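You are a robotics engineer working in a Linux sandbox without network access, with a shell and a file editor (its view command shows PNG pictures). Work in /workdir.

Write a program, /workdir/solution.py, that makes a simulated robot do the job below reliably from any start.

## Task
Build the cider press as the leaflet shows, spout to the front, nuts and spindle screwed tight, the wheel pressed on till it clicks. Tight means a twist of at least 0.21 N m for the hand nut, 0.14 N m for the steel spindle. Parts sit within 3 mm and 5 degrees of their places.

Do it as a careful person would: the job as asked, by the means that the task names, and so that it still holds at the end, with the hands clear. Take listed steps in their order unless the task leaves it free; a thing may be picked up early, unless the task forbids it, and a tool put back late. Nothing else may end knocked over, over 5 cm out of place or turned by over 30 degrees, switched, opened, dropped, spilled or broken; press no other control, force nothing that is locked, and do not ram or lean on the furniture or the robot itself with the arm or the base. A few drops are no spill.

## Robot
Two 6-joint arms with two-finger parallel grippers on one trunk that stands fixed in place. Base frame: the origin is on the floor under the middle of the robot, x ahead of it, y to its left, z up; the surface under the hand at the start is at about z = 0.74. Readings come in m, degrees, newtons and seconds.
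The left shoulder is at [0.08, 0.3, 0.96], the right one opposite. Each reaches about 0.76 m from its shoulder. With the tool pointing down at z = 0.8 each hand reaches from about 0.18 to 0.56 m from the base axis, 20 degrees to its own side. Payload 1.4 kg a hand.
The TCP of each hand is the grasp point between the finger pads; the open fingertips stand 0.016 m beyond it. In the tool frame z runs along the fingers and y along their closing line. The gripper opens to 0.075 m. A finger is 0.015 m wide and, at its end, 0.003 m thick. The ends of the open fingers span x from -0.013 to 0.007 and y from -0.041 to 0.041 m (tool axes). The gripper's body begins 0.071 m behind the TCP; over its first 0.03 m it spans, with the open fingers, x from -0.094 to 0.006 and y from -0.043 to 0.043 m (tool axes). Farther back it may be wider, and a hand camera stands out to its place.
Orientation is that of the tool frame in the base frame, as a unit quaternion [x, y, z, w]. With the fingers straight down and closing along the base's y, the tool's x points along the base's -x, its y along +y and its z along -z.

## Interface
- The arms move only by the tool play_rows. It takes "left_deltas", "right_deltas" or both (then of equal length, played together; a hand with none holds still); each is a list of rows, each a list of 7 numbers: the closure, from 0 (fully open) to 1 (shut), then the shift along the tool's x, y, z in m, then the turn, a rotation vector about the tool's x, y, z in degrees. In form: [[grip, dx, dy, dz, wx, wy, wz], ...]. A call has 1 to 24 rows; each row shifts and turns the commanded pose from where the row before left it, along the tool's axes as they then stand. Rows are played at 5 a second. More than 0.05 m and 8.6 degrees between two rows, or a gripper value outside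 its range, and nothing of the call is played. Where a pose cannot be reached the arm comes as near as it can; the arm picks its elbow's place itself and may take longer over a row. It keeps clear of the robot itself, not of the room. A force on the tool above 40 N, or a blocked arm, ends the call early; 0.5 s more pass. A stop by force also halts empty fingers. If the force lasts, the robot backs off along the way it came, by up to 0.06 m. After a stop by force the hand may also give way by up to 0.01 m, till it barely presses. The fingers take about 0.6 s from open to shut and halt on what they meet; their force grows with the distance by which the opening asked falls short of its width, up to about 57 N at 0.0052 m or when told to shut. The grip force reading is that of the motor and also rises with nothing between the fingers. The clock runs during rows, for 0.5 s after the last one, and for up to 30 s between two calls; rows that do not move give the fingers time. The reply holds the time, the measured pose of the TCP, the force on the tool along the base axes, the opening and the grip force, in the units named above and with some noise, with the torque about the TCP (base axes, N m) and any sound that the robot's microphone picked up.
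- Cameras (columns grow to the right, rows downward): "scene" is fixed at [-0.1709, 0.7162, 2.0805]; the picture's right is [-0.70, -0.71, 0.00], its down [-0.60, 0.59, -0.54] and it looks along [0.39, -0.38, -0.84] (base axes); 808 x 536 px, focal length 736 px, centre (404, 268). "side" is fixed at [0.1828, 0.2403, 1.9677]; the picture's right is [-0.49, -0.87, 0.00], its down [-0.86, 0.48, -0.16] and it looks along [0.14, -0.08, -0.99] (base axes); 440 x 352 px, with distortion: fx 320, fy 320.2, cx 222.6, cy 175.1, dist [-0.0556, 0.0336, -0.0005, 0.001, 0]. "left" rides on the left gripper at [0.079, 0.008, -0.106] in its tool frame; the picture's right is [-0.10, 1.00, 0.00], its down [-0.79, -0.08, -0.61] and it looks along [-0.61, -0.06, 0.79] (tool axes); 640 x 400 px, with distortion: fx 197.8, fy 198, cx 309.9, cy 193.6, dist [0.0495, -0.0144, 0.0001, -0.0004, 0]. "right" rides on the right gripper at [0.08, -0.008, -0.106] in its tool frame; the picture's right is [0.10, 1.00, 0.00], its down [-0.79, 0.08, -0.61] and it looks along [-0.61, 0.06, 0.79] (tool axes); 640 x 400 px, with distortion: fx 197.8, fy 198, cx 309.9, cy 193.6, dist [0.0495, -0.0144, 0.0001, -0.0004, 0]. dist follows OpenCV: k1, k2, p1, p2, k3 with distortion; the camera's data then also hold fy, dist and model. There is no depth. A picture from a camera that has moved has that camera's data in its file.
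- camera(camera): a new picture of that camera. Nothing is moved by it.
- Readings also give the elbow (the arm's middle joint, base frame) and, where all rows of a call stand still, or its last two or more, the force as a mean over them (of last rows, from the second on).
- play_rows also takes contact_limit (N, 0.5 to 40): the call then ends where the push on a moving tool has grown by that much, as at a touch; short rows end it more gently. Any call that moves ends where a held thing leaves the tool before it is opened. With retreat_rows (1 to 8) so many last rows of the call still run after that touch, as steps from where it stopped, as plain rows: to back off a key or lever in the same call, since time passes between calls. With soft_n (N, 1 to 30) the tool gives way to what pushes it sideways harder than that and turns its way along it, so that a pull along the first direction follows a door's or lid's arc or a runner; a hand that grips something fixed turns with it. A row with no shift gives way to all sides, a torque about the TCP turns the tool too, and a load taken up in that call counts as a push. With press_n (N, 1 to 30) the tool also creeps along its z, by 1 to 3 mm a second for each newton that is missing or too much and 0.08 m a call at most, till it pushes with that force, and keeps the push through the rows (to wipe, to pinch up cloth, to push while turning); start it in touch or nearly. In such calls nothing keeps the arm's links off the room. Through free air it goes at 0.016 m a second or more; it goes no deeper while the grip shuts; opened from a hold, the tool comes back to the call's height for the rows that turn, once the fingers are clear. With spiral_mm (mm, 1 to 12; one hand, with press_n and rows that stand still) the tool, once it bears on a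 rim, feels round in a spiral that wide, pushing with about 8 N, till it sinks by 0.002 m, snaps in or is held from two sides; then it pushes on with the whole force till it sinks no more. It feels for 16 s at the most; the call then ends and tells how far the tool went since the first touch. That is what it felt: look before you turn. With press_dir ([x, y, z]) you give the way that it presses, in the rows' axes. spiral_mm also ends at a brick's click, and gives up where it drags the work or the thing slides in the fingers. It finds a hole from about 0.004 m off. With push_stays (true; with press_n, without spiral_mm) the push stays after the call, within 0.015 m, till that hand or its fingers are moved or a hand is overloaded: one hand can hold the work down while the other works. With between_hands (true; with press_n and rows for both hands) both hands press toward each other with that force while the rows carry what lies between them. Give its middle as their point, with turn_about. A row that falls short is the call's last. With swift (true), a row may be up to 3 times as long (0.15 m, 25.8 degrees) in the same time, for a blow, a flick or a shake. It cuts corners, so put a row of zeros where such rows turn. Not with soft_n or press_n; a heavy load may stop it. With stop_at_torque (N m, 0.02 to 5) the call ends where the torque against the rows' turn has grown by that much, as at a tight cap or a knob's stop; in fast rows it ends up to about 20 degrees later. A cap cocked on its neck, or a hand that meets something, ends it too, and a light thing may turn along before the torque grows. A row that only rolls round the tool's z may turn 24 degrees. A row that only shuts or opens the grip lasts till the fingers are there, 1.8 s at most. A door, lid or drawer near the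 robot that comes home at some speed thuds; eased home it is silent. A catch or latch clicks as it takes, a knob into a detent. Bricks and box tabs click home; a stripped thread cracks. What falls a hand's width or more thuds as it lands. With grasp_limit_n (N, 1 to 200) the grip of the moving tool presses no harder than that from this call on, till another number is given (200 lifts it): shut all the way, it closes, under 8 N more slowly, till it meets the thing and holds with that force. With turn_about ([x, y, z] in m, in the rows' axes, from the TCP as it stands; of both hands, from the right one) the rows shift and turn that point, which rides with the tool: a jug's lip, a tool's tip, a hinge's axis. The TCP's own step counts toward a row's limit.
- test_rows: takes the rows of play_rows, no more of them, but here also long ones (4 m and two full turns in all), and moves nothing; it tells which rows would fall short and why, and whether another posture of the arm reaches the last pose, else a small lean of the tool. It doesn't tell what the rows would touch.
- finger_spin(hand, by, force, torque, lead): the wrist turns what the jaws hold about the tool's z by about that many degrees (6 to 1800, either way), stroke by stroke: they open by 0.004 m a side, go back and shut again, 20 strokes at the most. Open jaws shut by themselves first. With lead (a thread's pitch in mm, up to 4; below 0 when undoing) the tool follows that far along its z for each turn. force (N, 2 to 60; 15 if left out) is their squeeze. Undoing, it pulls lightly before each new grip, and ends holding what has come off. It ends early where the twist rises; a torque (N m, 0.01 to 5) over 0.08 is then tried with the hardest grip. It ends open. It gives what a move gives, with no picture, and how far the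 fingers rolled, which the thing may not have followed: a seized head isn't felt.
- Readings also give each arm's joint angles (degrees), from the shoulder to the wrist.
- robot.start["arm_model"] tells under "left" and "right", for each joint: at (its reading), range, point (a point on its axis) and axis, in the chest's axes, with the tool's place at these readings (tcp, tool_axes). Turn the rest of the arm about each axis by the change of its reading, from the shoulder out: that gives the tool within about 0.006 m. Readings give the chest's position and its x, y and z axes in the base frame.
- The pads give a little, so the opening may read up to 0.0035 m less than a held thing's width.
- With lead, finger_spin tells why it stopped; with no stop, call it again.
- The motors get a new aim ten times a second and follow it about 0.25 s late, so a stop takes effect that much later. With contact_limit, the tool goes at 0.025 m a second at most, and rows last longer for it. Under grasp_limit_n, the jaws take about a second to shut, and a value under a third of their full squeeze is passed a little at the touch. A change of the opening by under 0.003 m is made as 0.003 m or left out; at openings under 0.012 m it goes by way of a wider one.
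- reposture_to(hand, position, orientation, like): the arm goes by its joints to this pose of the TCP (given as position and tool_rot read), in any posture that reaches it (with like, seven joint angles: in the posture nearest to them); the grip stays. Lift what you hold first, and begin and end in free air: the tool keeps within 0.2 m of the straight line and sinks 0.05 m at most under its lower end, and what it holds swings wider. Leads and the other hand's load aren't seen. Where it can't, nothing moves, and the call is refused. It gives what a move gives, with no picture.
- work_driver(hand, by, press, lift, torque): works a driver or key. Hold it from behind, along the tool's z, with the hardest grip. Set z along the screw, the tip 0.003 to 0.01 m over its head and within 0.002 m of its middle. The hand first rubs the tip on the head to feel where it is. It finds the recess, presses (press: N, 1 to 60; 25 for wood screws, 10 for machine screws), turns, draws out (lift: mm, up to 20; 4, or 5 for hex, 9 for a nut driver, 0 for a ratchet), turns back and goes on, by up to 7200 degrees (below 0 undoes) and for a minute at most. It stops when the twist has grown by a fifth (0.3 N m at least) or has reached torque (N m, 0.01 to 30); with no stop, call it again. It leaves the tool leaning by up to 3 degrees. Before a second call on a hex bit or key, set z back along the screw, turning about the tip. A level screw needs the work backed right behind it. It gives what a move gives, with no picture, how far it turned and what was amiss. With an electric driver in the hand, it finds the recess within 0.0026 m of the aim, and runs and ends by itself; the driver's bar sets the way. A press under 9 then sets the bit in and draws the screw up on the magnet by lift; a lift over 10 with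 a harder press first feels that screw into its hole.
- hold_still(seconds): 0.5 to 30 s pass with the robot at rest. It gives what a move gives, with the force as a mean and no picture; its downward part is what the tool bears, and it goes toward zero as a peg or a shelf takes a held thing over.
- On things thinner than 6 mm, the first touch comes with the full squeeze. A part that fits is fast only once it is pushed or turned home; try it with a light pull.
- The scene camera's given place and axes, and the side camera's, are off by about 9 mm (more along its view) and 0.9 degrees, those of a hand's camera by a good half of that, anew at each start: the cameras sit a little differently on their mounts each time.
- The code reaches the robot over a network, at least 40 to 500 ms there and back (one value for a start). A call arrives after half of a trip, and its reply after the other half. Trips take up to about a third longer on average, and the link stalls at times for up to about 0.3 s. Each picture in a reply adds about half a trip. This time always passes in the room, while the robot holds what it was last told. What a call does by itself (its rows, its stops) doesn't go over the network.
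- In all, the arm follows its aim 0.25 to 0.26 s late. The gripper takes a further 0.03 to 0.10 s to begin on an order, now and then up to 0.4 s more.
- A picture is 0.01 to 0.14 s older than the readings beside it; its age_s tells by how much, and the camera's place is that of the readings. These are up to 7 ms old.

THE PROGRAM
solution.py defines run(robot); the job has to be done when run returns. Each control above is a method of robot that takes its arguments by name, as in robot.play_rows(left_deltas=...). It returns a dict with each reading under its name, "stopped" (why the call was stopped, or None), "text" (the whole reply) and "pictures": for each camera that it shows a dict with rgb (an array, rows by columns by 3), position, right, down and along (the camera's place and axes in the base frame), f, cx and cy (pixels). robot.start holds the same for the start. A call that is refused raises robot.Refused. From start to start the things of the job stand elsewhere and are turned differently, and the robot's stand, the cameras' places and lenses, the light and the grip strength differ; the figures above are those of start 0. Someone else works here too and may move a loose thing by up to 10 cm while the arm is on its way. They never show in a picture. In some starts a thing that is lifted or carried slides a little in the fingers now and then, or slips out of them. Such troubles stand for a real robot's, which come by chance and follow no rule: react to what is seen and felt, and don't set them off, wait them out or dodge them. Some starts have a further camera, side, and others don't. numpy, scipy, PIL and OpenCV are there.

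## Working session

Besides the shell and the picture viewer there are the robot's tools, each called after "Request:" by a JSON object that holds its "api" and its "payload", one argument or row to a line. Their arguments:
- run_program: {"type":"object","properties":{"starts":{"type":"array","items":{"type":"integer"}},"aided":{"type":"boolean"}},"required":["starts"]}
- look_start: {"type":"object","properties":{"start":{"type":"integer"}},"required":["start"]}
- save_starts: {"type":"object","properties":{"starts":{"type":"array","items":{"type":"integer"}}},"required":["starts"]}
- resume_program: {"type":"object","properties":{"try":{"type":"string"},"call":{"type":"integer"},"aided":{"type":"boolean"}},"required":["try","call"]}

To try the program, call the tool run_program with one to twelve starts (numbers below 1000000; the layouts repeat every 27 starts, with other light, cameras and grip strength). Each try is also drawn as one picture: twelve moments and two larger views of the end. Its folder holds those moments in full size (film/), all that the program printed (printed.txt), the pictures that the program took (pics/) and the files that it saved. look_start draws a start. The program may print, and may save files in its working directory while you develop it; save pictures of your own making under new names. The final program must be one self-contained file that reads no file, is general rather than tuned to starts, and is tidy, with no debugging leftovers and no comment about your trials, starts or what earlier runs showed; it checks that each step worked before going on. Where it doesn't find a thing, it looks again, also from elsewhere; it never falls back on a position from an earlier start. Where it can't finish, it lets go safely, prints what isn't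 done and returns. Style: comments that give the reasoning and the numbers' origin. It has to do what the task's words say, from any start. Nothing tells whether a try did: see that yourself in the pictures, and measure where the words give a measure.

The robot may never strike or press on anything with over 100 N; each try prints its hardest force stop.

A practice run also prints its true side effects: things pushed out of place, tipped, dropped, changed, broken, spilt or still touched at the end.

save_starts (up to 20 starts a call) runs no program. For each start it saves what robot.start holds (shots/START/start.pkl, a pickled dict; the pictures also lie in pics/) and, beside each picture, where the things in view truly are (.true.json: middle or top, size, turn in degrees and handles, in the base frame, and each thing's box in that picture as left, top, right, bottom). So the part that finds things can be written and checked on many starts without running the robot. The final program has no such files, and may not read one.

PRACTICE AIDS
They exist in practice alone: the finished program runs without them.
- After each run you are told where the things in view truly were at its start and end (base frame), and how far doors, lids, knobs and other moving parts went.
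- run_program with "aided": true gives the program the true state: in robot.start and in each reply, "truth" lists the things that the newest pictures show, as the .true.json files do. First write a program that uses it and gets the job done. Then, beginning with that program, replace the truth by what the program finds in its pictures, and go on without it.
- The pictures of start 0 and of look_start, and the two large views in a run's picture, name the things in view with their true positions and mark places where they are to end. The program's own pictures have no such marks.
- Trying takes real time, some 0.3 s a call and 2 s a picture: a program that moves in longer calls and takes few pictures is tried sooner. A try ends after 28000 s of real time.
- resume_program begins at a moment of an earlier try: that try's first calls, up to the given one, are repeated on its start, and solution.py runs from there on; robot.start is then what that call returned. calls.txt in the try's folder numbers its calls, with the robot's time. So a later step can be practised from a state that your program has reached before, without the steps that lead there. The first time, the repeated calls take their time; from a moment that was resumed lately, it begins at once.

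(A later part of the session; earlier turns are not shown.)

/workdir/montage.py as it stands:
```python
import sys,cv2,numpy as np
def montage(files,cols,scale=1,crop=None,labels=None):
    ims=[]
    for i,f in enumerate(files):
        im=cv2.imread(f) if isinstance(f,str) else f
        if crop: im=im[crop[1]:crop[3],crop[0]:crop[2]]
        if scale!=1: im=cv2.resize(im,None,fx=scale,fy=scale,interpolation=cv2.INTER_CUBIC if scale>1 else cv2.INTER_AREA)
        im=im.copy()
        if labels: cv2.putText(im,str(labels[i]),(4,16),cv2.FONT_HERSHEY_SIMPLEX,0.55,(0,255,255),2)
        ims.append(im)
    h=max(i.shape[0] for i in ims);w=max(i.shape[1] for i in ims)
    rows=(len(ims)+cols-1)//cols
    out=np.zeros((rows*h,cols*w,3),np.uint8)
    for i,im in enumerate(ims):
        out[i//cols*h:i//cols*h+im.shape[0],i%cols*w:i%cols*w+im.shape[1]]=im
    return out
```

Request:
{"api": "run_program", "payload": {
  "starts": [16,11],
  "aided": true
}}

```text
start 16: the program ran to its end; ended at 11 s after 9 calls; force stops 0; side effects: none; picture: runs/004_start16/film.png
truly, at the start (base frame, m): juice pan middle [0.49, 0.372, 0.752], turned -180.0 degrees; slotted ring middle [0.696, 0.303, 0.75], turned 71.0 degrees; oak stave middle [0.42, -0.184, 0.798], turned -90.0 degrees; oak stave middle [0.42, -0.238, 0.798], turned -90.0 degrees; oak stave middle [0.42, -0.292, 0.798], turned -90.0 degrees; oak stave middle [0.42, -0.346, 0.798], turned -90.0 degrees; oak stave middle [0.47, -0.184, 0.798], turned -90.0 degrees; oak stave middle [0.47, -0.238, 0.798], turned -90.0 degrees; oak stave middle [0.47, -0.292, 0.798], turned -90.0 degrees; oak stave middle [0.47, -0.346, 0.798], turned -90.0 degrees; top hoop middle [0.693, -0.226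, 0.749], turned -69.0 degrees; wooden ram middle [0.661, -0.457, 0.798], turned -40.0 degrees; cross beam middle [0.415, -0.004, 0.751], turned -71.0 degrees; hand nut middle [0.409, 0.478, 0.749], turned -80.0 degrees; hand nut middle [0.44, 0.195, 0.749], turned -67.0 degrees; steel spindle middle [0.349, -0.388, 0.746], turned -146.0 degrees
truly, at the end (base frame, m): juice pan middle [0.49, 0.372, 0.752], turned -180.0 degrees; slotted ring middle [0.696, 0.303, 0.75], turned 71.0 degrees; oak stave middle [0.42, -0.184, 0.798], turned -90.0 degrees; oak stave middle [0.42, -0.238, 0.798], turned -90.0 degrees; oak stave middle [0.42, -0.292, 0.798], turned -90.0 degrees; oak stave middle [0.42, -0.346, 0.798], turned -90.0 degrees; oak stave middle [0.47, -0.184, 0.798], turned -90.0 degrees; oak stave middle [0.47, -0.238, 0.798], turned -90.0 degrees; oak stave middle [0.47, -0.292, 0.798], turned -90.0 degrees; oak stave middle [0.47, -0.346, 0.798], turned -90.0 degrees; top hoop middle [0.693, -0.226, 0.749], turned -69.0 degrees; wooden ram middle [0.661, -0.457, 0.798], turned -40.0 degrees; cross beam middle [0.415, -0.004, 0.751], turned -71.0 degrees; hand nut middle [0.409, 0.478, 0.749], turned -80.0 degrees; hand nut middle [0.44, 0.195, 0.749], turned -67.0 degrees; steel spindle middle [0.349, -0.388, 0.746], turned -146.0 degrees
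ool's z of: [120.0, -120.0]
chest position: [0.0001, -0.0002, 0.9599]
chest axes: [[1.0, 0.0, 0.0], [0.0, 1.0, 0.0], [0.0, 0.0, 1.0]]
dict_keys(['stopped', 'text', 't', 'left_position', 'left_tool_rot', 'left_force', 'left_torque', 'left_width', 'left_finger_force', 'left_joint angles', 'left_elbow', 'right_position', 'right_tool_rot', 'right_force', 'right_torque', 'right_width', 'right_finger_force', 'right_joint angles', 'right_elbow', "right joints allow a turn about the tool's z of", 'chest position', 'chest axes', 'truth', 'pictures']) []
[0.3974, -0.3051, 0.9947] 6.2
[0.3974, -0.3051, 0.9948] 7.1
[0.3975, -0.305, 0.9949] 8.0
taken
dict_keys(['stopped', 'text', 'taken', 'truth', 'pictures'])
right hand would fall short: row 1 (row 1: joint 4 at its end (1 is at the shoulder); short by 0.281 m and 0.0 degrees; no clear posture reaches the last pose from here)
dict_keys(['stopped', 'text', 'right hand would fall short', 'truth', 'pictures'])
t: 9.8
left_position: [0.3055, 0.4547, 0.9981]
left_tool_rot: [-0.027, 0.999, 0.013, 0.015]
left_force: [-1.8, 0.0, -0.5]
left_torque: [0.03, -0.04, 0.02]
left_width: 0.075
left_finger_force: 0.0
left_joint angles: [-28.3, 10.6, 0.0, 88.6, 78.6, 90.5, -25.2]
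left_elbow: [0.1199, 0.332, 1.2189]
right_position: [0.3974, -0.3049, 0.9951]
right_tool_rot: [-0.004, 1.0, -0.006, -0.007]
right_force: [0.5, -0.2, -0.2]
right_torque: [0.02, -0.01, 0.01]
right_width: 0.075
right_finger_force: 0.0
right_joint angles: [-0.4, 25.8, 0.0, 69.4, 85.5, 90.7, -0.7]
right_elbow: [0.195, -0.301, 1.1979]
chest position: [0.0001, -0.0003, 0.9599]
chest axes: [[1.0, 0.0001, 0.0], [-0.0001, 1.0, 0.0001], [0.0, -0.0001, 1.0]]
t: 10.7
left_position: [0.2993, 0.4534, 0.9992]
left_tool_rot: [-0.009, 1.0, 0.006, 0.003]
left_force: [-0.3, 0.2, -0.4]
left_mean force: [-0.82, 0.01, -0.55]
left_torque: [0.05, 0.0, 0.0]
left_width: 0.075
left_finger_force: 0.1
left_joint angles: [-28.3, 10.6, 0.0, 88.6, 80.3, 90.5, -27.3]
left_elbow: [0.12, 0.333, 1.219]
right_position: [0.3975, -0.3049, 0.9952]
right_tool_rot: [-0.004, 1.0, -0.006, -0.007]
right_force: [-0.9, -0.2, -1.2]
right_mean force: [-0.77, 0.16, -1.09]
right_torque: [0.03, -0.03, 0.01]
right_width: 0.075
right_finger_force: 0.0
right_joint angles: [-0.4, 25.8, 0.0, 69.4, 85.5, 90.7, -0.7]
right_elbow: [0.195, -0.301, 1.1979]
left joints allow a turn about the tool's z of: [90.0, -150.0]
chest position: [0.0001, -0.0002, 0.9599]
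chest axes: [[1.0, 0.0, 0.0], [0.0, 1.0, 0.0], [0.0, 0.0, 1.0]]

start 11: the program ran to its end; ended at 11 s after 9 calls; force stops 0; side effects: none; picture: runs/004_start11/film.png
truly, at the start (base frame, m): juice pan middle [0.44, 0.322, 0.752], turned -180.0 degrees; slotted ring middle [0.644, 0.282, 0.75], turned 22.0 degrees; oak stave middle [0.422, -0.225, 0.798], turned -98.0 degrees; oak stave middle [0.415, -0.279, 0.798], turned -98.0 degrees; oak stave middle [0.407, -0.332, 0.798], turned -98.0 degrees; oak stave middle [0.4, -0.386, 0.798], turned -98.0 degrees; oak stave middle [0.472, -0.232, 0.798], turned -98.0 degrees; oak stave middle [0.464, -0.286, 0.798], turned -98.0 degrees; oak stave middle [0.457, -0.339, 0.798], turned -98.0 degrees; oak stave middle [0.449, -0.393, 0.798], turned -98.0 degrees; top hoop middle [0.724, -0.255, 0.749], turned 68.0 degrees; wooden ram middle [0.68, -0.446, 0.798], turned 35.0 degrees; cross beam middle [0.377, -0.038, 0.751], turned -107.0 degrees; hand nut middle [0.362, 0.429, 0.749], turned -79.0 degrees; hand nut middle [0.358, 0.178, 0.749], turned -105.0 degrees; steel spindle middle [0.311, -0.452, 0.749], turned -68.0 degrees
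truly, at the end (base frame, m): juice pan middle [0.44, 0.322, 0.752], turned -180.0 degrees; slotted ring middle [0.644, 0.282, 0.75], turned 22.0 degrees; oak stave middle [0.422, -0.225, 0.798], turned -98.0 degrees; oak stave middle [0.415, -0.279, 0.798], turned -98.0 degrees; oak stave middle [0.407, -0.332, 0.798], turned -98.0 degrees; oak stave middle [0.4, -0.386, 0.798], turned -98.0 degrees; oak stave middle [0.472, -0.232, 0.798], turned -98.0 degrees; oak stave middle [0.464, -0.286, 0.798], turned -98.0 degrees; oak stave middle [0.457, -0.339, 0.798], turned -98.0 degrees; oak stave middle [0.449, -0.393, 0.798], turned -98.0 degrees; top hoop middle [0.724, -0.255, 0.749], turned 68.0 degrees; wooden ram middle [0.68, -0.446, 0.798], turned 35.0 degrees; cross beam middle [0.377, -0.038, 0.751], turned -107.0 degrees; hand nut middle [0.362, 0.429, 0.749], turned -79.0 degrees; hand nut middle [0.358, 0.178, 0.749], turned -105.0 degrees; steel spindle middle [0.311, -0.452, 0.749], turned -68.0 degrees
bout the tool's z of: [180.0, -60.0]
chest position: [-0.0002, -0.0, 0.96]
chest axes: [[1.0, 0.0, 0.0], [0.0, 1.0, 0.0], [0.0, 0.0, 1.0]]
dict_keys(['stopped', 'text', 't', 'left_position', 'left_tool_rot', 'left_force', 'left_torque', 'left_width', 'left_finger_force', 'left_joint angles', 'left_elbow', 'right_position', 'right_tool_rot', 'right_force', 'right_torque', 'right_width', 'right_finger_force', 'right_joint angles', 'right_elbow', "right joints allow a turn about the tool's z of", 'chest position', 'chest axes', 'truth', 'pictures']) []
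[0.2407, -0.6057, 0.9864] 6.1
[0.2407, -0.6057, 0.9865] 7.0
[0.2407, -0.6058, 0.9867] 8.0
taken
dict_keys(['stopped', 'text', 'taken', 'truth', 'pictures'])
right hand would fall short: row 1 (row 1: joint 4 at its end (1 is at the shoulder); short by 0.269 m and 0.0 degrees; no clear posture reaches the last pose from here)
dict_keys(['stopped', 'text', 'right hand would fall short', 'truth', 'pictures'])
t: 9.8
left_position: [0.305, 0.4528, 0.9988]
left_tool_rot: [-0.028, 0.999, 0.008, 0.015]
left_force: [-0.6, -0.1, -1.0]
left_torque: [0.01, -0.03, 0.05]
left_width: 0.075
left_finger_force: 0.0
left_joint angles: [-28.3, 10.5, 0.0, 88.5, 78.9, 90.0, -25.1]
left_elbow: [0.1199, 0.3321, 1.22]
right_position: [0.2409, -0.6057, 0.9869]
right_tool_rot: [0.01, 1.0, 0.015, -0.01]
right_force: [0.8, -0.2, -1.2]
right_torque: [-0.02, 0.01, 0.04]
right_width: 0.075
right_finger_force: 0.1
right_joint angles: [-53.8, 26.6, 0.0, 70.3, 85.1, 89.8, -52.7]
right_elbow: [0.142, -0.4109, 1.1961]
chest position: [-0.0002, -0.0001, 0.96]
chest axes: [[1.0, 0.0001, 0.0], [-0.0001, 1.0, 0.0001], [0.0, -0.0001, 1.0]]
t: 10.7
left_position: [0.3001, 0.4519, 0.9995]
left_tool_rot: [-0.012, 1.0, 0.002, 0.005]
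left_force: [0.2, 0.4, -0.5]
left_mean force: [-0.45, 0.05, -0.07]
left_torque: [0.03, -0.04, 0.03]
left_width: 0.075
left_finger_force: 0.0
left_joint angles: [-28.3, 10.5, 0.0, 88.5, 80.3, 90.0, -27.0]
left_elbow: [0.1199, 0.3321, 1.22]
right_position: [0.2405, -0.6059, 0.9871]
right_tool_rot: [0.01, 1.0, 0.015, -0.01]
right_force: [0.0, 0.2, -1.6]
right_mean force: [-0.33, 0.31, -0.89]
right_torque: [-0.04, 0.0, -0.01]
right_width: 0.075
right_finger_force: 0.1
right_joint angles: [-53.8, 26.6, 0.0, 70.3, 85.1, 89.8, -52.7]
right_elbow: [0.1408, -0.4109, 1.196]
left joints allow a turn about the tool's z of: [90.0, -150.0]
chest position: [-0.0002, -0.0, 0.96]
chest axes: [[1.0, 0.0, 0.0], [0.0, 1.0, 0.0], [0.0, 0.0, 1.0]]
```

```bash
cd /workdir; ls -R runs/004_start16; head -c 3500 runs/004_start16/printed.txt; cat runs/004_start16/calls.txt; grep -n "right_position" runs/004_start16/printed.txt
```

```text
runs/004_start16:
calls.txt
film
film.png
pics
printed.txt
solution.py

runs/004_start16/film:
00_0s.png
01_0s.png
02_5s.png
03_5s.png
04_5s.png
05_5s.png
06_8s.png
07_8s.png
08_8s.png
09_8s.png
10_11s.png
11_11s.png

runs/004_start16/pics:
000_left.json
000_left.png
000_right.json
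000_right.png
000_scene.json
000_scene.png
000_side.json
000_side.png
007_scene.json
007_scene.png
/workdir/runs/004_start16 3.13.15 (main, Aug  5 2026, 12:25:43) [GCC 15.3.0] 2 True ['Refused', 'start']
[{'name': 'juice pan', 'centre': [0.49, 0.372, 0.752], 'size': [0.19, 0.223, 0.024], 'yaw': -180.0, 'tilt': 0, 'foot_top_z': [0.74, 0.764]}, {'name': 'slotted ring', 'centre': [0.696, 0.303, 0.75], 'size': [0.141, 0.141, 0.02], 'yaw': 71.0, 'tilt': 0, 'foot_top_z': [0.74, 0.76]}, {'name': 'oak stave', 'centre': [0.42, -0.184, 0.798], 'size': [0.04, 0.01, 0.1], 'yaw': -90.0, 'tilt': 0, 'foot_top_z': [0.748, 0.848]}, {'name': 'oak stave', 'centre': [0.42, -0.238, 0.798], 'size': [0.04, 0.01, 0.1], 'yaw': -90.0, 'tilt': 0, 'foot_top_z': [0.748, 0.848]}, {'name': 'oak stave', 'centre': [0.42, -0.292, 0.798], 'size': [0.04, 0.01, 0.1], 'yaw': -90.0, 'tilt': 0, 'foot_top_z': [0.748, 0.848]}, {'name': 'oak stave', 'centre': [0.42, -0.346, 0.798], 'size': [0.04, 0.01, 0.1], 'yaw': -90.0, 'tilt': 0, 'foot_top_z': [0.748, 0.848]}, {'name': 'oak stave', 'centre': [0.47, -0.184, 0.798], 'size': [0.04, 0.01, 0.1], 'yaw': -90.0, 'tilt': 0, 'foot_top_z': [0.748, 0.848]}, {'name': 'oak stave', 'centre': [0.47, -0.238, 0.798], 'size': [0.04, 0.01, 0.1], 'yaw': -90.0, 'tilt': 0, 'foot_top_z': [0.748, 0.848]}, {'name': 'oak stave', 'centre': [0.47, -0.292, 0.798], 'size': [0.04, 0.01, 0.1], 'yaw': -90.0, 'tilt': 0, 'foot_top_z': [0.748, 0.848]}, {'name': 'oak stave', 'centre': [0.47, -0.346, 0.798], 'size': [0.04, 0.01, 0.1], 'yaw': -90.0, 'tilt': 0, 'foot_top_z': [0.748, 0.848]}, {'name': 'top hoop', 'centre': [0.693, -0.226, 0.749], 'size': [0.143, 0.143, 0.018], 'yaw': -69.0, 'tilt': 0, 'foot_top_z': [0.74, 0.757]}, {'name': 'wooden ram', 'centre': [0.661, -0.457, 0.798], 'size': [0.098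, 0.098, 0.116], 'yaw': -40.0, 'tilt': 0, 'foot_top_z': [0.74, 0.856]}, {'name': 'cross beam', 'centre': [0.415, -0.004, 0.751], 'size': [0.276, 0.032, 0.022], 'yaw': -71.0, 'tilt': 0, 'foot_top_z': [0.74, 0.762]}, {'name': 'hand nut', 'centre': [0.409, 0.478, 0.749], 'size': [0.032, 0.032, 0.019], 'yaw': -80.0, 'tilt': 0, 'foot_top_z': [0.74, 0.759]}, {'name': 'hand nut', 'centre': [0.44, 0.195, 0.749], 'size': [0.032, 0.032, 0.019], 'yaw': -67.0, 'tilt': 0, 'foot_top_z': [0.74, 0.759]}, {'name': 'steel spindle', 'centre': [0.349, -0.388, 0.746], 'size': [0.026, 0.03, 0.079], 'yaw': -146.0, 'tilt': 64, 'foot_top_z': [0.717, 0.775]}]
t: 3.6
left_position: [0.398, 0.2996, 0.8827]
left_tool_rot: [0.009, 1.0, 0.003, 0.004]
left_force: [0.3, -0.5, 0.3]
left_mean force: [-0.05, 0.17, 0.09]
left_torque: [0.01, 0.0, 0.02]
left_width: 0.075
left_finger_force: 0.1
left_joint angles: [0.3, 26.7, 0.0, 93.8, 59.1, 90.3, -0.7]
left_elbow: [0.1989, 0.299, 1.1962]
right_position: [0.3975, -0.3058, 0.8832]
right_tool_rot: [-0.002, 1.0, -0.006, 0.002]
right_force: [-0.4, -0.3, 0.8]
right_mean force: [-0.1, -0.09, 0.02]
right_torque: [-0.01, 0.02, 0.0]
right_width: 0.075
right_finger_force: 0.0
right_joint angles: [-0.5, 26.7, 0.0, 93.7, 59.3, 90.7, -0.8]
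right_elbow: [0.1992, -0.301, 1.1958]
chest position: [0.0001, -0.0002, 0.9599]
chest axes: [[1.0, 0.0, 0.0], [0.0, 1.0, 0.0], [0.0, 0.0, 1.0]]
dict_keys(['stopped', 'text', 't', 'left_position', 'left_tool_rot', 'left_force', 'left_mean force', 'left_torque', 'left_width', 'left_finger_force', 'left_joint angles', 'left_elbow', 'right_position', 'right_tool_rot', 'right_force', 'right_mean force', 'right_torque', 'right_width', 'right_finger_force', 'right_joint angles', 'right_elbow', 'chest position', 'chest axes', 'truth', 'pictur1 3.6 s hold_still
2 5.3 s play_rows
3 6.2 s play_rows
4 7.1 s play_rows
5 8.0 s play_rows
6 8.3 s camera
7 8.6 s test_rows
8 9.8 s reposture_to
9 10.7 s play_rows
13:right_position: [0.3975, -0.3058, 0.8832]
24:dict_keys(['stopped', 'text', 't', 'left_position', 'left_tool_rot', 'left_force', 'left_mean force', 'left_torque', 'left_width', 'left_finger_force', 'left_joint angles', 'left_elbow', 'right_position', 'right_tool_rot', 'right_force', 'right_mean force', 'right_torque', 'right_width', 'right_finger_force', 'right_joint angles', 'right_elbow', 'chest position', 'chest axes', 'truth', 'pictures'])
34:right_position: [0.4015, -0.3051, 0.994]
45:dict_keys(['stopped', 'text', 't', 'left_position', 'left_tool_rot', 'left_force', 'left_torque', 'left_width', 'left_finger_force', 'left_joint angles', 'left_elbow', 'right_position', 'right_tool_rot', 'right_force', 'right_torque', 'right_width', 'right_finger_force', 'right_joint angles', 'right_elbow', "right joints allow a turn about the tool's z of", 'chest position', 'chest axes', 'truth', 'pictures']) []
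62:right_position: [0.3974, -0.3049, 0.9951]
82:right_position: [0.3975, -0.3049, 0.9952]
```

View /workdir/runs/004_start16/film.png

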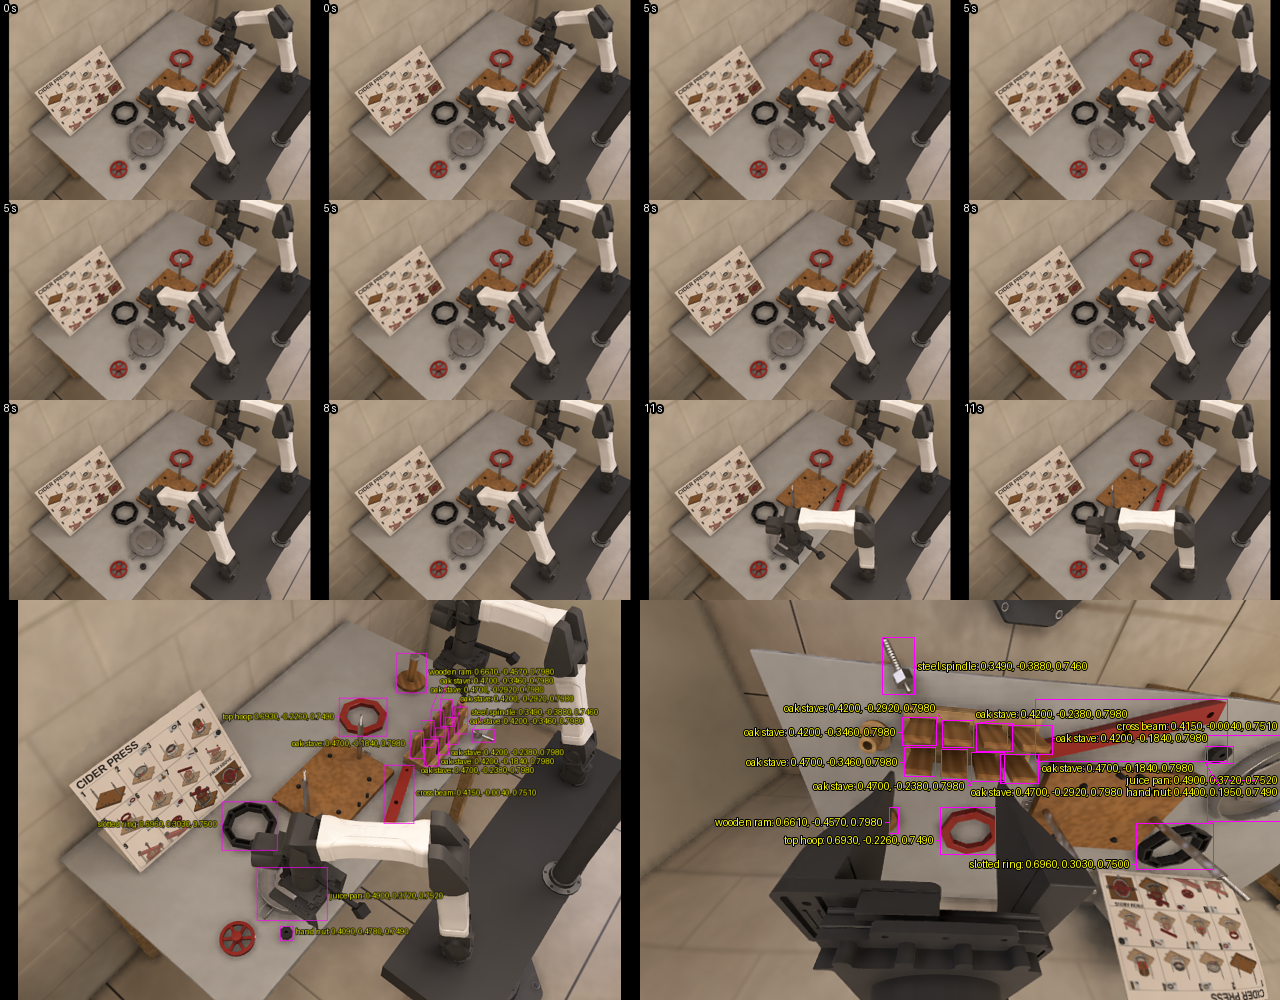

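```bash
mkdir -p /workdir/dev; cd /workdir/dev; cat > k0.py <<'E'
import pickle,numpy as np
from scipy.spatial.transform import Rotation as Ro
np.set_printoptions(precision=4,suppress=True,linewidth=200)
for i in (0,5):
  s=pickle.load(open('../shots/%d/start.pkl'%i,'rb'))
  for h in ('left','right'):
    m=s['arm_model'][h]
    P=np.array(m['point']);A=np.array(m['axis']);q=np.array(m['at']);t=np.array(m['tcp']);R=np.array(m['tool_axes']).T
    zero=np.array([0,0,0,0,0,90,0.])
    for j in range(6,-1,-1):
        if j==2: continue
        r=Ro.from_rotvec(A[j]/np.linalg.norm(A[j])*np.radians(zero[j]-q[j])).as_matrix()
        for k in range(j+1,7):
            P[k]=P[j]+r@(P[k]-P[j]);A[k]=r@A[k]
        t=P[j]+r@(t-P[j]);R=r@R
    print(h);print(np.c_[P,A]);print(t);print(R)
E
python3 k0.py; which gcc g++ cc clang; python3 -c "import numba" ; lscpu | grep -E "Model name|Flags" | cut -c1-300
```

```text
left
[[ 0.06    0.3    -0.0409  0.      0.     -1.    ]
 [ 0.08    0.3     0.      0.      1.      0.    ]
 [ 0.08    0.3     0.      0.      0.      0.    ]
 [ 0.08    0.3     0.264   0.      1.      0.    ]
 [ 0.0201  0.3     0.5091  0.      1.      0.    ]
 [-0.0195  0.3     0.583  -1.      0.     -0.    ]
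 [ 0.02    0.3     0.6183  0.      0.     -1.    ]]
[0.064  0.2999 0.7493]
[[ 1.      0.0001 -0.    ]
 [-0.0001  1.     -0.    ]
 [ 0.0001  0.      1.    ]]
right
[[ 0.06   -0.3    -0.0409  0.      0.      1.    ]
 [ 0.08   -0.2999 -0.     -0.0001  1.      0.    ]
 [ 0.08   -0.2999 -0.      0.      0.      0.    ]
 [ 0.08   -0.3     0.264  -0.0001  1.     -0.    ]
 [ 0.0201 -0.3     0.509  -0.0001  1.      0.    ]
 [-0.0194 -0.3     0.583   1.      0.0001 -0.    ]
 [ 0.0201 -0.3     0.6183  0.0001 -0.      1.    ]]
[ 0.0641 -0.3     0.7493]
[[ 1.     -0.0001  0.0001]
 [ 0.0001  1.     -0.    ]
 [ 0.     -0.      1.    ]]
left
[[ 0.06    0.3    -0.0409  0.      0.     -1.    ]
 [ 0.08    0.2999  0.      0.      1.      0.    ]
 [ 0.08    0.2999  0.      0.      0.      0.    ]
 [ 0.08    0.3     0.264   0.      1.     -0.    ]
 [ 0.0201  0.3     0.5091  0.      1.      0.    ]
 [-0.0194  0.3     0.5831 -1.      0.      0.    ]
 [ 0.0201  0.3     0.6183 -0.     -0.     -1.    ]]
[0.0641 0.3001 0.7494]
[[ 1. -0.  0.]
 [-0.  1.  0.]
 [-0.  0.  1.]]
right
[[ 0.06   -0.3    -0.0409  0.      0.      1.    ]
 [ 0.08   -0.3     0.      0.0001  1.      0.    ]
 [ 0.08   -0.3     0.      0.      0.      0.    ]
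 [ 0.08   -0.3     0.264   0.0001  1.      0.    ]
 [ 0.0199 -0.2999  0.509   0.0001  1.      0.    ]
 [-0.0196 -0.3     0.583   1.     -0.0001  0.0001]
 [ 0.0199 -0.3     0.6183 -0.0002  0.0001  1.    ]]
[ 0.0639 -0.3     0.7493]
[[ 1.      0.0002 -0.0002]
 [-0.0001  1.      0.0001]
 [ 0.0002 -0.0001  1.    ]]which: no gcc in (/usr/local/sbin:/usr/local/bin:/usr/sbin:/usr/bin:/sbin:/bin)
which: no g++ in (/usr/local/sbin:/usr/local/bin:/usr/sbin:/usr/bin:/sbin:/bin)
which: no cc in (/usr/local/sbin:/usr/local/bin:/usr/sbin:/usr/bin:/sbin:/bin)
which: no clang in (/usr/local/sbin:/usr/local/bin:/usr/sbin:/usr/bin:/sbin:/bin)
Traceback (most recent call last):
  File "<string>", line 1, in <module>
    import numba
ModuleNotFoundError: No module named 'numba'
bash: lscpu: command not found
```

```bash
cd /workdir/dev; cat > lib0.py <<'E'
import numpy as np, pickle, cv2
from scipy.spatial.transform import Rotation as Ro
np.set_printoptions(precision=4,suppress=True,linewidth=200)
def rx(a): a=np.radians(a);c,s=np.cos(a),np.sin(a);return np.array([[1,0,0],[0,c,-s],[0,s,c]])
def ry(a): a=np.radians(a);c,s=np.cos(a),np.sin(a);return np.array([[c,0,s],[0,1,0],[-s,0,c]])
def rz(a): a=np.radians(a);c,s=np.cos(a),np.sin(a);return np.array([[c,-s,0],[s,c,0],[0,0,1]])
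def T(R=np.eye(3),p=(0,0,0)):
    M=np.eye(4);M[:3,:3]=R;M[:3,3]=p;return M
def inv(M): return T(M[:3,:3].T,-M[:3,:3].T@M[:3,3])
SIDE={'left':1,'right':-1}
LO=np.array([-148,-88,2,-88,-88,-118.]);HI=np.array([173,118,175,88,88,118.])
L1=.264;L2=np.hypot(.06,.245);PH=np.degrees(np.arctan2(.06,.245))
def qread(r,h):
    q=np.array(r[h+'_joint angles'])[[0,1,3,4,5,6]];s=-SIDE[h]
    return np.array([s*q[0],q[1],q[2],q[3],s*(q[4]-90),s*q[5]])
def fk(h,q):
    M=T(rz(q[0]),(.06,.3*SIDE[h],.96))@T(ry(q[1]),(.02,0,0))@T(ry(q[2]),(0,0,.264))@T(ry(q[3]),(-.06,0,.245))@T(rx(q[4]),(0,0,.074))@T(rz(q[5]))@T(p=(.044,0,.1663))
    return M
def ik(h,M):
    R=M[:3,:3];W=M[:3,3]-R@[.044,0,.1663]-[.06,.3*SIDE[h],.96]
    a1=np.degrees(np.arctan2(W[1],W[0]));Q=rz(-a1)@R
    a5=np.degrees(np.arcsin(np.clip(-Q[1,2],-1,1)));p=np.degrees(np.arctan2(Q[0,2],Q[2,2]))%360;a6=np.degrees(np.arctan2(Q[1,0],Q[1,1]))
    u=np.hypot(W[0],W[1])-.02-.074*np.sin(np.radians(p));v=W[2]-.074*np.cos(np.radians(p));d=np.hypot(u,v)
    c=(d*d-L1**2-L2**2)/(2*L1*L2)
    if abs(c)>1: return None
    e=np.arccos(c);q2=np.degrees(np.arctan2(u,v)-np.arctan2(L2*np.sin(e),L1+L2*np.cos(e)));q3=np.degrees(e)+PH
    return np.array([a1,q2,q3,p-q2-q3,a5,a6])
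def ok(h,M,m=2):
    q=ik(h,M)
    return q is not None and (q[1:]>LO[1:]+m).all() and (q[1:]<HI[1:]-m).all()
def tool(p,az=0,tilt=0,roll=0): return T(rz(az)@ry(180-tilt)@rz(roll),p)
def pose(r,h): return T(Ro.from_quat(r[h+'_tool_rot']).as_matrix(),r[h+'_position'])
class Arm:
    def __init__(s,robot,h):
        s.robot=robot;s.h=h;s.r=robot.start;s.cmd=pose(s.r,h);s.grip=0;s.log=[]
    def play(s,poses,**kw):
        rows=[];c=s.cmd
        for P in poses:
            D=inv(c)@P;rows.append([s.grip,*D[:3,3],*np.degrees(Ro.from_matrix(D[:3,:3]).as_rotvec())]);c=P
        for i in range(0,len(rows),24):
            s.r=s.robot.play_rows(**{s.h+'_deltas':[[float(x) for x in r] for r in rows[i:i+24]]},**kw)
            if s.r['stopped']: print('stopped',s.r['stopped']); s.cmd=pose(s.r,s.h); return s.r
        s.cmd=c;return s.r
    def line(s,P,step=.03,rot=7,rest=0,**kw):
        D=inv(s.cmd)@P;w=Ro.from_matrix(D[:3,:3]).as_rotvec()
        n=int(max(1,np.ceil(np.linalg.norm(D[:3,3])/step),np.ceil(np.degrees(np.linalg.norm(w))/rot)))
        return s.play([s.cmd@T(Ro.from_rotvec(w*k/n).as_matrix(),D[:3,3]*k/n) for k in range(1,n+1)]+[P]*rest,**kw)
    def joint(s,P,rest=2):
        a=ik(s.h,s.cmd);b=ik(s.h,P);assert ok(s.h,P),(P,b)
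        for n in range(1,100):
            ps=[s.cmd]+[fk(s.h,a+(b-a)*k/n) for k in range(1,n+1)]
            Ds=[inv(x)@y for x,y in zip(ps,ps[1:])]
            if all(np.linalg.norm(D[:3,3])<.035 and Ro.from_matrix(D[:3,:3]).magnitude()<.13 for D in Ds): break
        return s.play(ps[1:]+[P]*rest)
    def pin(s,P):
        s.r=s.robot.reposture_to(hand=s.h,position=[float(x) for x in P[:3,3]],orientation=[float(x) for x in Ro.from_matrix(P[:3,:3]).as_quat()]);s.cmd=P
    def pic(s,tag=''):
        r=s.robot.camera(camera=s.h);p=r['pictures'][s.h]
        s.log.append(dict(tag=tag,pic=p,r={k:v for k,v in s.r.items() if k!='pictures'},cmd=s.cmd,truth=r.get('truth'),h=s.h));return p
E
cat > /tmp/q.py <<'E'
import sys;sys.path.insert(0,'/workdir/dev')
from lib0 import *
s=pickle.load(open('/workdir/shots/5/start.pkl','rb'))
for h in SIDE:
    q=qread(s,h);print(q,ik(h,pose(s,h)));print(fk(h,q)-pose(s,h))
print('max radial reach from J1 axis, rows z, cols tilt')
tl=[0,10,20,30,40,50,60,70,80,90]
for roll in (0,90):
  print(roll,tl)
  for z in (.75,.78,.82,.86,.90,.94,.98,1.02,1.06):
    o=[]
    for t in tl:
        rs=[r for r in np.arange(.1,.8,.005) if ok('left',tool((.06+r,.3,z),0,t,roll))]
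        o.append('%.2f-%.3f'%(rs[0],rs[-1]) if rs else '-')
    print(z,*o)
E
python3 /tmp/q.py
```

```text
[-0.1 26.7 93.7 59.3 -0.3  0.8] [-0.0996 26.6508 93.7889 59.2151 -0.227   0.8178]
[[-0.     -0.0003 -0.0008  0.0001]
 [-0.0003 -0.      0.0013  0.0002]
 [ 0.0008  0.0013  0.      0.0001]
 [ 0.      0.      0.      0.    ]]
[-53.8  26.8  94.3  59.    0.7 -53. ] [-53.8167  26.7603  94.3634  58.9417   0.6649 -53.0142]
[[ 0.     -0.     -0.0008  0.    ]
 [-0.      0.      0.0001 -0.    ]
 [ 0.0009  0.0001  0.      0.0001]
 [ 0.      0.      0.      0.    ]]
max radial reach from J1 axis, rows z, cols tilt
0 [0, 10, 20, 30, 40, 50, 60, 70, 80, 90]
0.75 0.10-0.490 0.11-0.530 0.15-0.575 0.20-0.615 0.24-0.655 0.27-0.690 0.34-0.715 0.43-0.735 0.52-0.745 0.60-0.745
0.78 0.10-0.485 0.10-0.530 0.14-0.570 0.19-0.615 0.23-0.655 0.27-0.690 0.30-0.720 0.40-0.740 0.50-0.755 0.58-0.755
0.82 0.10-0.480 0.10-0.520 0.10-0.565 0.13-0.610 0.21-0.650 0.26-0.685 0.30-0.720 0.35-0.745 0.47-0.760 0.56-0.765
0.86 0.10-0.465 0.10-0.510 0.10-0.555 0.10-0.600 0.12-0.640 0.21-0.680 0.28-0.715 0.33-0.745 0.41-0.765 0.53-0.770
0.9 0.10-0.445 0.10-0.500 0.10-0.540 0.10-0.585 0.10-0.630 0.14-0.675 0.19-0.710 0.30-0.740 0.34-0.760 0.48-0.775
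0.94 0.10-0.415 0.10-0.480 0.10-0.525 0.10-0.570 0.10-0.615 0.12-0.660 0.17-0.700 0.21-0.735 0.32-0.760 0.36-0.775
0.98 0.10-0.370 0.10-0.445 0.10-0.505 0.10-0.550 0.10-0.600 0.10-0.645 0.14-0.690 0.19-0.725 0.23-0.750 0.33-0.770
1.02 0.17-0.280 0.11-0.400 0.10-0.475 0.10-0.525 0.10-0.575 0.10-0.625 0.13-0.670 0.16-0.710 0.21-0.740 0.24-0.765
1.06 - 0.21-0.305 0.13-0.430 0.10-0.495 0.10-0.550 0.10-0.600 0.13-0.650 0.15-0.695 0.18-0.730 0.22-0.755
90 [0, 10, 20, 30, 40, 50, 60, 70, 80, 90]
0.75 0.10-0.530 0.15-0.575 0.19-0.615 0.23-0.650 0.26-0.685 0.30-0.715 0.10-0.730 0.10-0.740 0.10-0.740 0.10-0.730
0.78 0.10-0.530 0.13-0.570 0.18-0.610 0.23-0.650 0.27-0.685 0.29-0.715 0.10-0.735 0.10-0.750 0.10-0.750 0.10-0.740
0.82 0.10-0.520 0.10-0.565 0.12-0.605 0.20-0.650 0.25-0.685 0.29-0.715 0.10-0.740 0.10-0.755 0.10-0.760 0.10-0.755
0.86 0.10-0.510 0.10-0.555 0.10-0.600 0.10-0.640 0.10-0.680 0.10-0.715 0.10-0.740 0.10-0.760 0.10-0.765 0.10-0.765
0.9 0.10-0.490 0.10-0.540 0.10-0.585 0.10-0.630 0.10-0.670 0.10-0.705 0.10-0.735 0.10-0.755 0.10-0.770 0.10-0.770
0.94 0.10-0.460 0.10-0.525 0.10-0.570 0.10-0.615 0.11-0.660 0.13-0.700 0.14-0.730 0.15-0.755 0.10-0.770 0.10-0.770
0.98 0.12-0.415 0.10-0.495 0.10-0.550 0.11-0.600 0.12-0.645 0.14-0.685 0.15-0.720 0.16-0.750 0.16-0.765 0.38-0.770
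1.02 0.21-0.320 0.14-0.450 0.12-0.525 0.12-0.575 0.13-0.625 0.14-0.670 0.15-0.710 0.16-0.740 0.17-0.760 0.33-0.770
1.06 - 0.22-0.375 0.16-0.490 0.14-0.550 0.14-0.600 0.15-0.650 0.16-0.690 0.16-0.725 0.17-0.750 0.22-0.765
```

```bash
cd /workdir; cat > solution.py <<'E'
import sys; sys.path.insert(0,'/workdir/dev')
from lib0 import *
def view(h,tgt,d,tilt,roll=0,off=(0.035,0,0)):
    """tool pose with the target d beyond the TCP along z, off to the camera's side"""
    tgt=np.array(tgt);az=np.degrees(np.arctan2(tgt[1]-.3*SIDE[h],tgt[0]-.06))
    M=tool(tgt,az,tilt,roll);return M@T(p=(-off[0],0,-d))
def run(robot):
    L=Arm(robot,'left');R=Arm(robot,'right')
    L.pin(tool((.38,.33,.96)));R.pin(tool((.36,-.33,.96)))
    def go(A,P,tag):
        if not ok(A.h,P): print('skip',tag,ik(A.h,P));return
        up=A.cmd.copy();up[2,3]=max(up[2,3],.93)
        if ok(A.h,up):A.line(up)
        up=P.copy();up[2,3]=max(up[2,3],.93)
        if ok(A.h,up):A.joint(up,0)
        A.joint(P,3);A.pic(tag)
    for tag,t,d,tilt,roll in [('pan',(.39,.422,.75),.08,0,0),('pan',(.39,.48,.75),.05,10,0),('pan',(.39,.48,.75),.05,0,70),('nut',(.329,.549,.75),.035,0,0),('nut',(.329,.549,.75),.04,25,0),
        ('wheel',(.46,.63,.75),.05,5,0),('wheel',(.46,.63,.75),.05,30,0),('ring',(.616,.355,.75),.05,25,0),('ring',(.58,.355,.75),.06,20,0),('beam',(.311,.1,.75),.08,0,0),('beam',(.311,.18,.75),.04,0,0),('beam',(.311,.08,.75),.04,0,0)]:
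        go(L,view('left',t,d,tilt,roll),tag)
    L.line(T(p=(0,0,.2))@L.cmd)
    for p,az,tilt in [((.38,.12,.99),-30,10),((.36,.2,.98),-20,30),((.38,.12,1.0),-30,50),((.45,.1,1.0),-30,20)]:
        go(L,tool(p,az,tilt),'base')
    L.joint(tool((.38,.45,.96),20))
    for tag,t,d,tilt,roll in [('spindle',(.298,-.366,.75),.12,0,0),('holder',(.35,-.37,.78),.09,0,0),('rack',(.32,-.19,.85),.05,0,0),('ram',(.461,-.354,.85),.05,10,0),('hoop',(.537,-.157,.75),.07,20,0),('hoop',(.51,-.17,.75),.13,10,0)]:
        go(R,view('right',t,d,tilt,roll),tag)
    R.line(T(p=(0,0,.1))@R.cmd)
    for p,az,tilt in [((.38,-.05,.99),35,15),((.36,-.1,.98),35,45)]:
        go(R,tool(p,az,tilt),'base')
    R.joint(tool((.36,-.33,.96)))
    for g in (.33,.66,1):
        R.grip=g;R.play([R.cmd]*6);R.pic('grip');L.grip=g;L.play([L.cmd]*6);L.pic('grip')
    # friction staircases
    st=[]
    P0=tool((.50,.45,.92),20,35);L.joint(P0,4)
    for ax in range(3):
        for d in [1]*10+[-1]*20+[1]*10:
            v=np.zeros(3);v[ax]=d*.0015;L.play([T(p=v)@L.cmd]*2);st.append((L.cmd,L.r['left_position'],qread(L.r,'left'),L.r['left_force'],L.r['t']))
    for k in range(5):
        L.play([L.cmd]*5);st.append((L.cmd,L.r['left_position'],qread(L.r,'left'),L.r['left_force'],L.r['t']))
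    pickle.dump((L.log,R.log,st),open('log.pkl','wb'))
E
```

```text
(no output)
```

Request:
{"api": "run_program", "payload": {
  "starts": [0]
}}

```text
start 0: the program crashed; ended at 108 s after 84 calls; force stops 0; side effects: none; picture: runs/005_start0/film.png
truly, at the start (base frame, m): juice pan middle [0.39, 0.422, 0.752], turned -180.0 degrees; slotted ring middle [0.616, 0.355, 0.75], turned 120.0 degrees; oak stave middle [0.299, -0.105, 0.798], turned -90.0 degrees; oak stave middle [0.299, -0.159, 0.798], turned -90.0 degrees; oak stave middle [0.299, -0.213, 0.798], turned -90.0 degrees; oak stave middle [0.299, -0.267, 0.798], turned -90.0 degrees; oak stave middle [0.349, -0.105, 0.798], turned -90.0 degrees; oak stave middle [0.349, -0.159, 0.798], turned -90.0 degrees; oak stave middle [0.349, -0.213, 0.798], turned -90.0 degrees; oak stave middle [0.349, -0.267, 0.798], turned -90.0 degrees; top hoop middle [0.537, -0.157, 0.749], turned 26.0 degrees; wooden ram middle [0.461, -0.354, 0.798], turned 89.0 degrees; cross beam middle [0.311, 0.08, 0.751], turned -94.0 degrees; hand nut middle [0.329, 0.549, 0.749], turned -113.0 degrees; hand nut middle [0.392, 0.281, 0.749], turned -89.0 degrees; steel spindle middle [0.298, -0.366, 0.751], turned -77.0 degrees
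truly, at the end (base frame, m): juice pan middle [0.39, 0.422, 0.752], turned -180.0 degrees; slotted ring middle [0.616, 0.355, 0.75], turned 120.0 degrees; oak stave middle [0.299, -0.105, 0.798], turned -90.0 degrees; oak stave middle [0.299, -0.159, 0.798], turned -90.0 degrees; oak stave middle [0.299, -0.213, 0.798], turned -90.0 degrees; oak stave middle [0.299, -0.267, 0.798], turned -90.0 degrees; oak stave middle [0.349, -0.105, 0.798], turned -90.0 degrees; oak stave middle [0.349, -0.159, 0.798], turned -90.0 degrees; oak stave middle [0.349, -0.213, 0.798], turned -90.0 degrees; oak stave middle [0.349, -0.267, 0.798], turned -90.0 degrees; top hoop middle [0.537, -0.157, 0.749], turned 26.0 degrees; wooden ram middle [0.461, -0.354, 0.798], turned 89.0 degrees; cross beam middle [0.311, 0.08, 0.751], turned -94.0 degrees; hand nut middle [0.329, 0.549, 0.749], turned -113.0 degrees; hand nut middle [0.392, 0.281, 0.749], turned -89.0 degrees; steel spindle middle [0.298, -0.366, 0.751], turned -77.0 degrees
skip wheel None
Traceback (most recent call last):
  File "solution.py", line 28, in run
    go(R,tool(p,az,tilt),'base')
    ~~^^^^^^^^^^^^^^^^^^^^^^^^^^
  File "solution.py", line 15, in go
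    if ok(A.h,up):A.joint(up,0)
                  ~~~~~~~^^^^^^
  File "/workdir/dev/lib0.py", line 51, in joint
    ps=[s.cmd]+[fk(s.h,a+(b-a)*k/n) for k in range(1,n+1)]
                          ~^~
TypeError: unsupported operand type(s) for -: 'float' and 'NoneType'
```

```bash
cd /workdir; sed -i 's/    R.line(T(p=(0,0,.1))@R.cmd)/    R.joint(tool((.38,-.2,1.0),20,15))/' solution.py; ls runs/005_start0/pics/*.png | tr '\n' ' '; python3 -c "
from montage import *
import glob
f=sorted(glob.glob('runs/005_start0/pics/*left.png'))[1:]
cv2.imwrite('tmp/a.png',montage(f[:8],2,1.5,crop=(60,0,560,280),labels=range(8)))
cv2.imwrite('tmp/b.png',montage(f[8:],2,1.3,crop=(0,0,640,330),labels=range(8,20)))
"
```

```text
runs/005_start0/pics/000_left.png runs/005_start0/pics/000_right.png runs/005_start0/pics/000_scene.png runs/005_start0/pics/000_side.png runs/005_start0/pics/007_left.png runs/005_start0/pics/011_left.png runs/005_start0/pics/016_left.png runs/005_start0/pics/022_left.png runs/005_start0/pics/027_left.png runs/005_start0/pics/032_left.png runs/005_start0/pics/036_left.png runs/005_start0/pics/038_left.png runs/005_start0/pics/042_left.png runs/005_start0/pics/047_left.png runs/005_start0/pics/052_left.png runs/005_start0/pics/056_left.png runs/005_start0/pics/061_left.png runs/005_start0/pics/066_left.png runs/005_start0/pics/071_left.png runs/005_start0/pics/077_right.png runs/005_start0/pics/082_right.png runs/005_start0/pics/086_right.png runs/005_start0/pics/091_right.png runs/005_start0/pics/096_right.png runs/005_start0/pics/101_right.png 
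```

Request:
{"api": "run_program", "payload": {
  "starts": [0],
  "aided": true
}}

```text
start 0: the program ran to its end; ended at 269 s after 231 calls; force stops 0; side effects: none; picture: runs/006_start0/film.png
truly, at the start (base frame, m): juice pan middle [0.39, 0.422, 0.752], turned -180.0 degrees; slotted ring middle [0.616, 0.355, 0.75], turned 120.0 degrees; oak stave middle [0.299, -0.105, 0.798], turned -90.0 degrees; oak stave middle [0.299, -0.159, 0.798], turned -90.0 degrees; oak stave middle [0.299, -0.213, 0.798], turned -90.0 degrees; oak stave middle [0.299, -0.267, 0.798], turned -90.0 degrees; oak stave middle [0.349, -0.105, 0.798], turned -90.0 degrees; oak stave middle [0.349, -0.159, 0.798], turned -90.0 degrees; oak stave middle [0.349, -0.213, 0.798], turned -90.0 degrees; oak stave middle [0.349, -0.267, 0.798], turned -90.0 degrees; top hoop middle [0.537, -0.157, 0.749], turned 26.0 degrees; wooden ram middle [0.461, -0.354, 0.798], turned 89.0 degrees; cross beam middle [0.311, 0.08, 0.751], turned -94.0 degrees; hand nut middle [0.329, 0.549, 0.749], turned -113.0 degrees; hand nut middle [0.392, 0.281, 0.749], turned -89.0 degrees; steel spindle middle [0.298, -0.366, 0.751], turned -77.0 degrees
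truly, at the end (base frame, m): juice pan middle [0.444, 0.428, 0.752], turned -180.0 degrees; slotted ring middle [0.616, 0.355, 0.75], turned 120.0 degrees; oak stave middle [0.299, -0.105, 0.798], turned -90.0 degrees; oak stave middle [0.299, -0.159, 0.798], turned -90.0 degrees; oak stave middle [0.299, -0.213, 0.798], turned -90.0 degrees; oak stave middle [0.299, -0.267, 0.798], turned -90.0 degrees; oak stave middle [0.349, -0.105, 0.798], turned -90.0 degrees; oak stave middle [0.349, -0.159, 0.798], turned -90.0 degrees; oak stave middle [0.349, -0.213, 0.798], turned -90.0 degrees; oak stave middle [0.349, -0.267, 0.798], turned -90.0 degrees; top hoop middle [0.537, -0.157, 0.749], turned 26.0 degrees; wooden ram middle [0.461, -0.354, 0.798], turned 89.0 degrees; cross beam middle [0.311, 0.08, 0.751], turned -94.0 degrees; hand nut middle [0.329, 0.549, 0.749], turned -113.0 degrees; hand nut middle [0.392, 0.281, 0.749], turned -89.0 degrees; steel spindle middle [0.298, -0.366, 0.751], turned -77.0 degrees
skip wheel None
```

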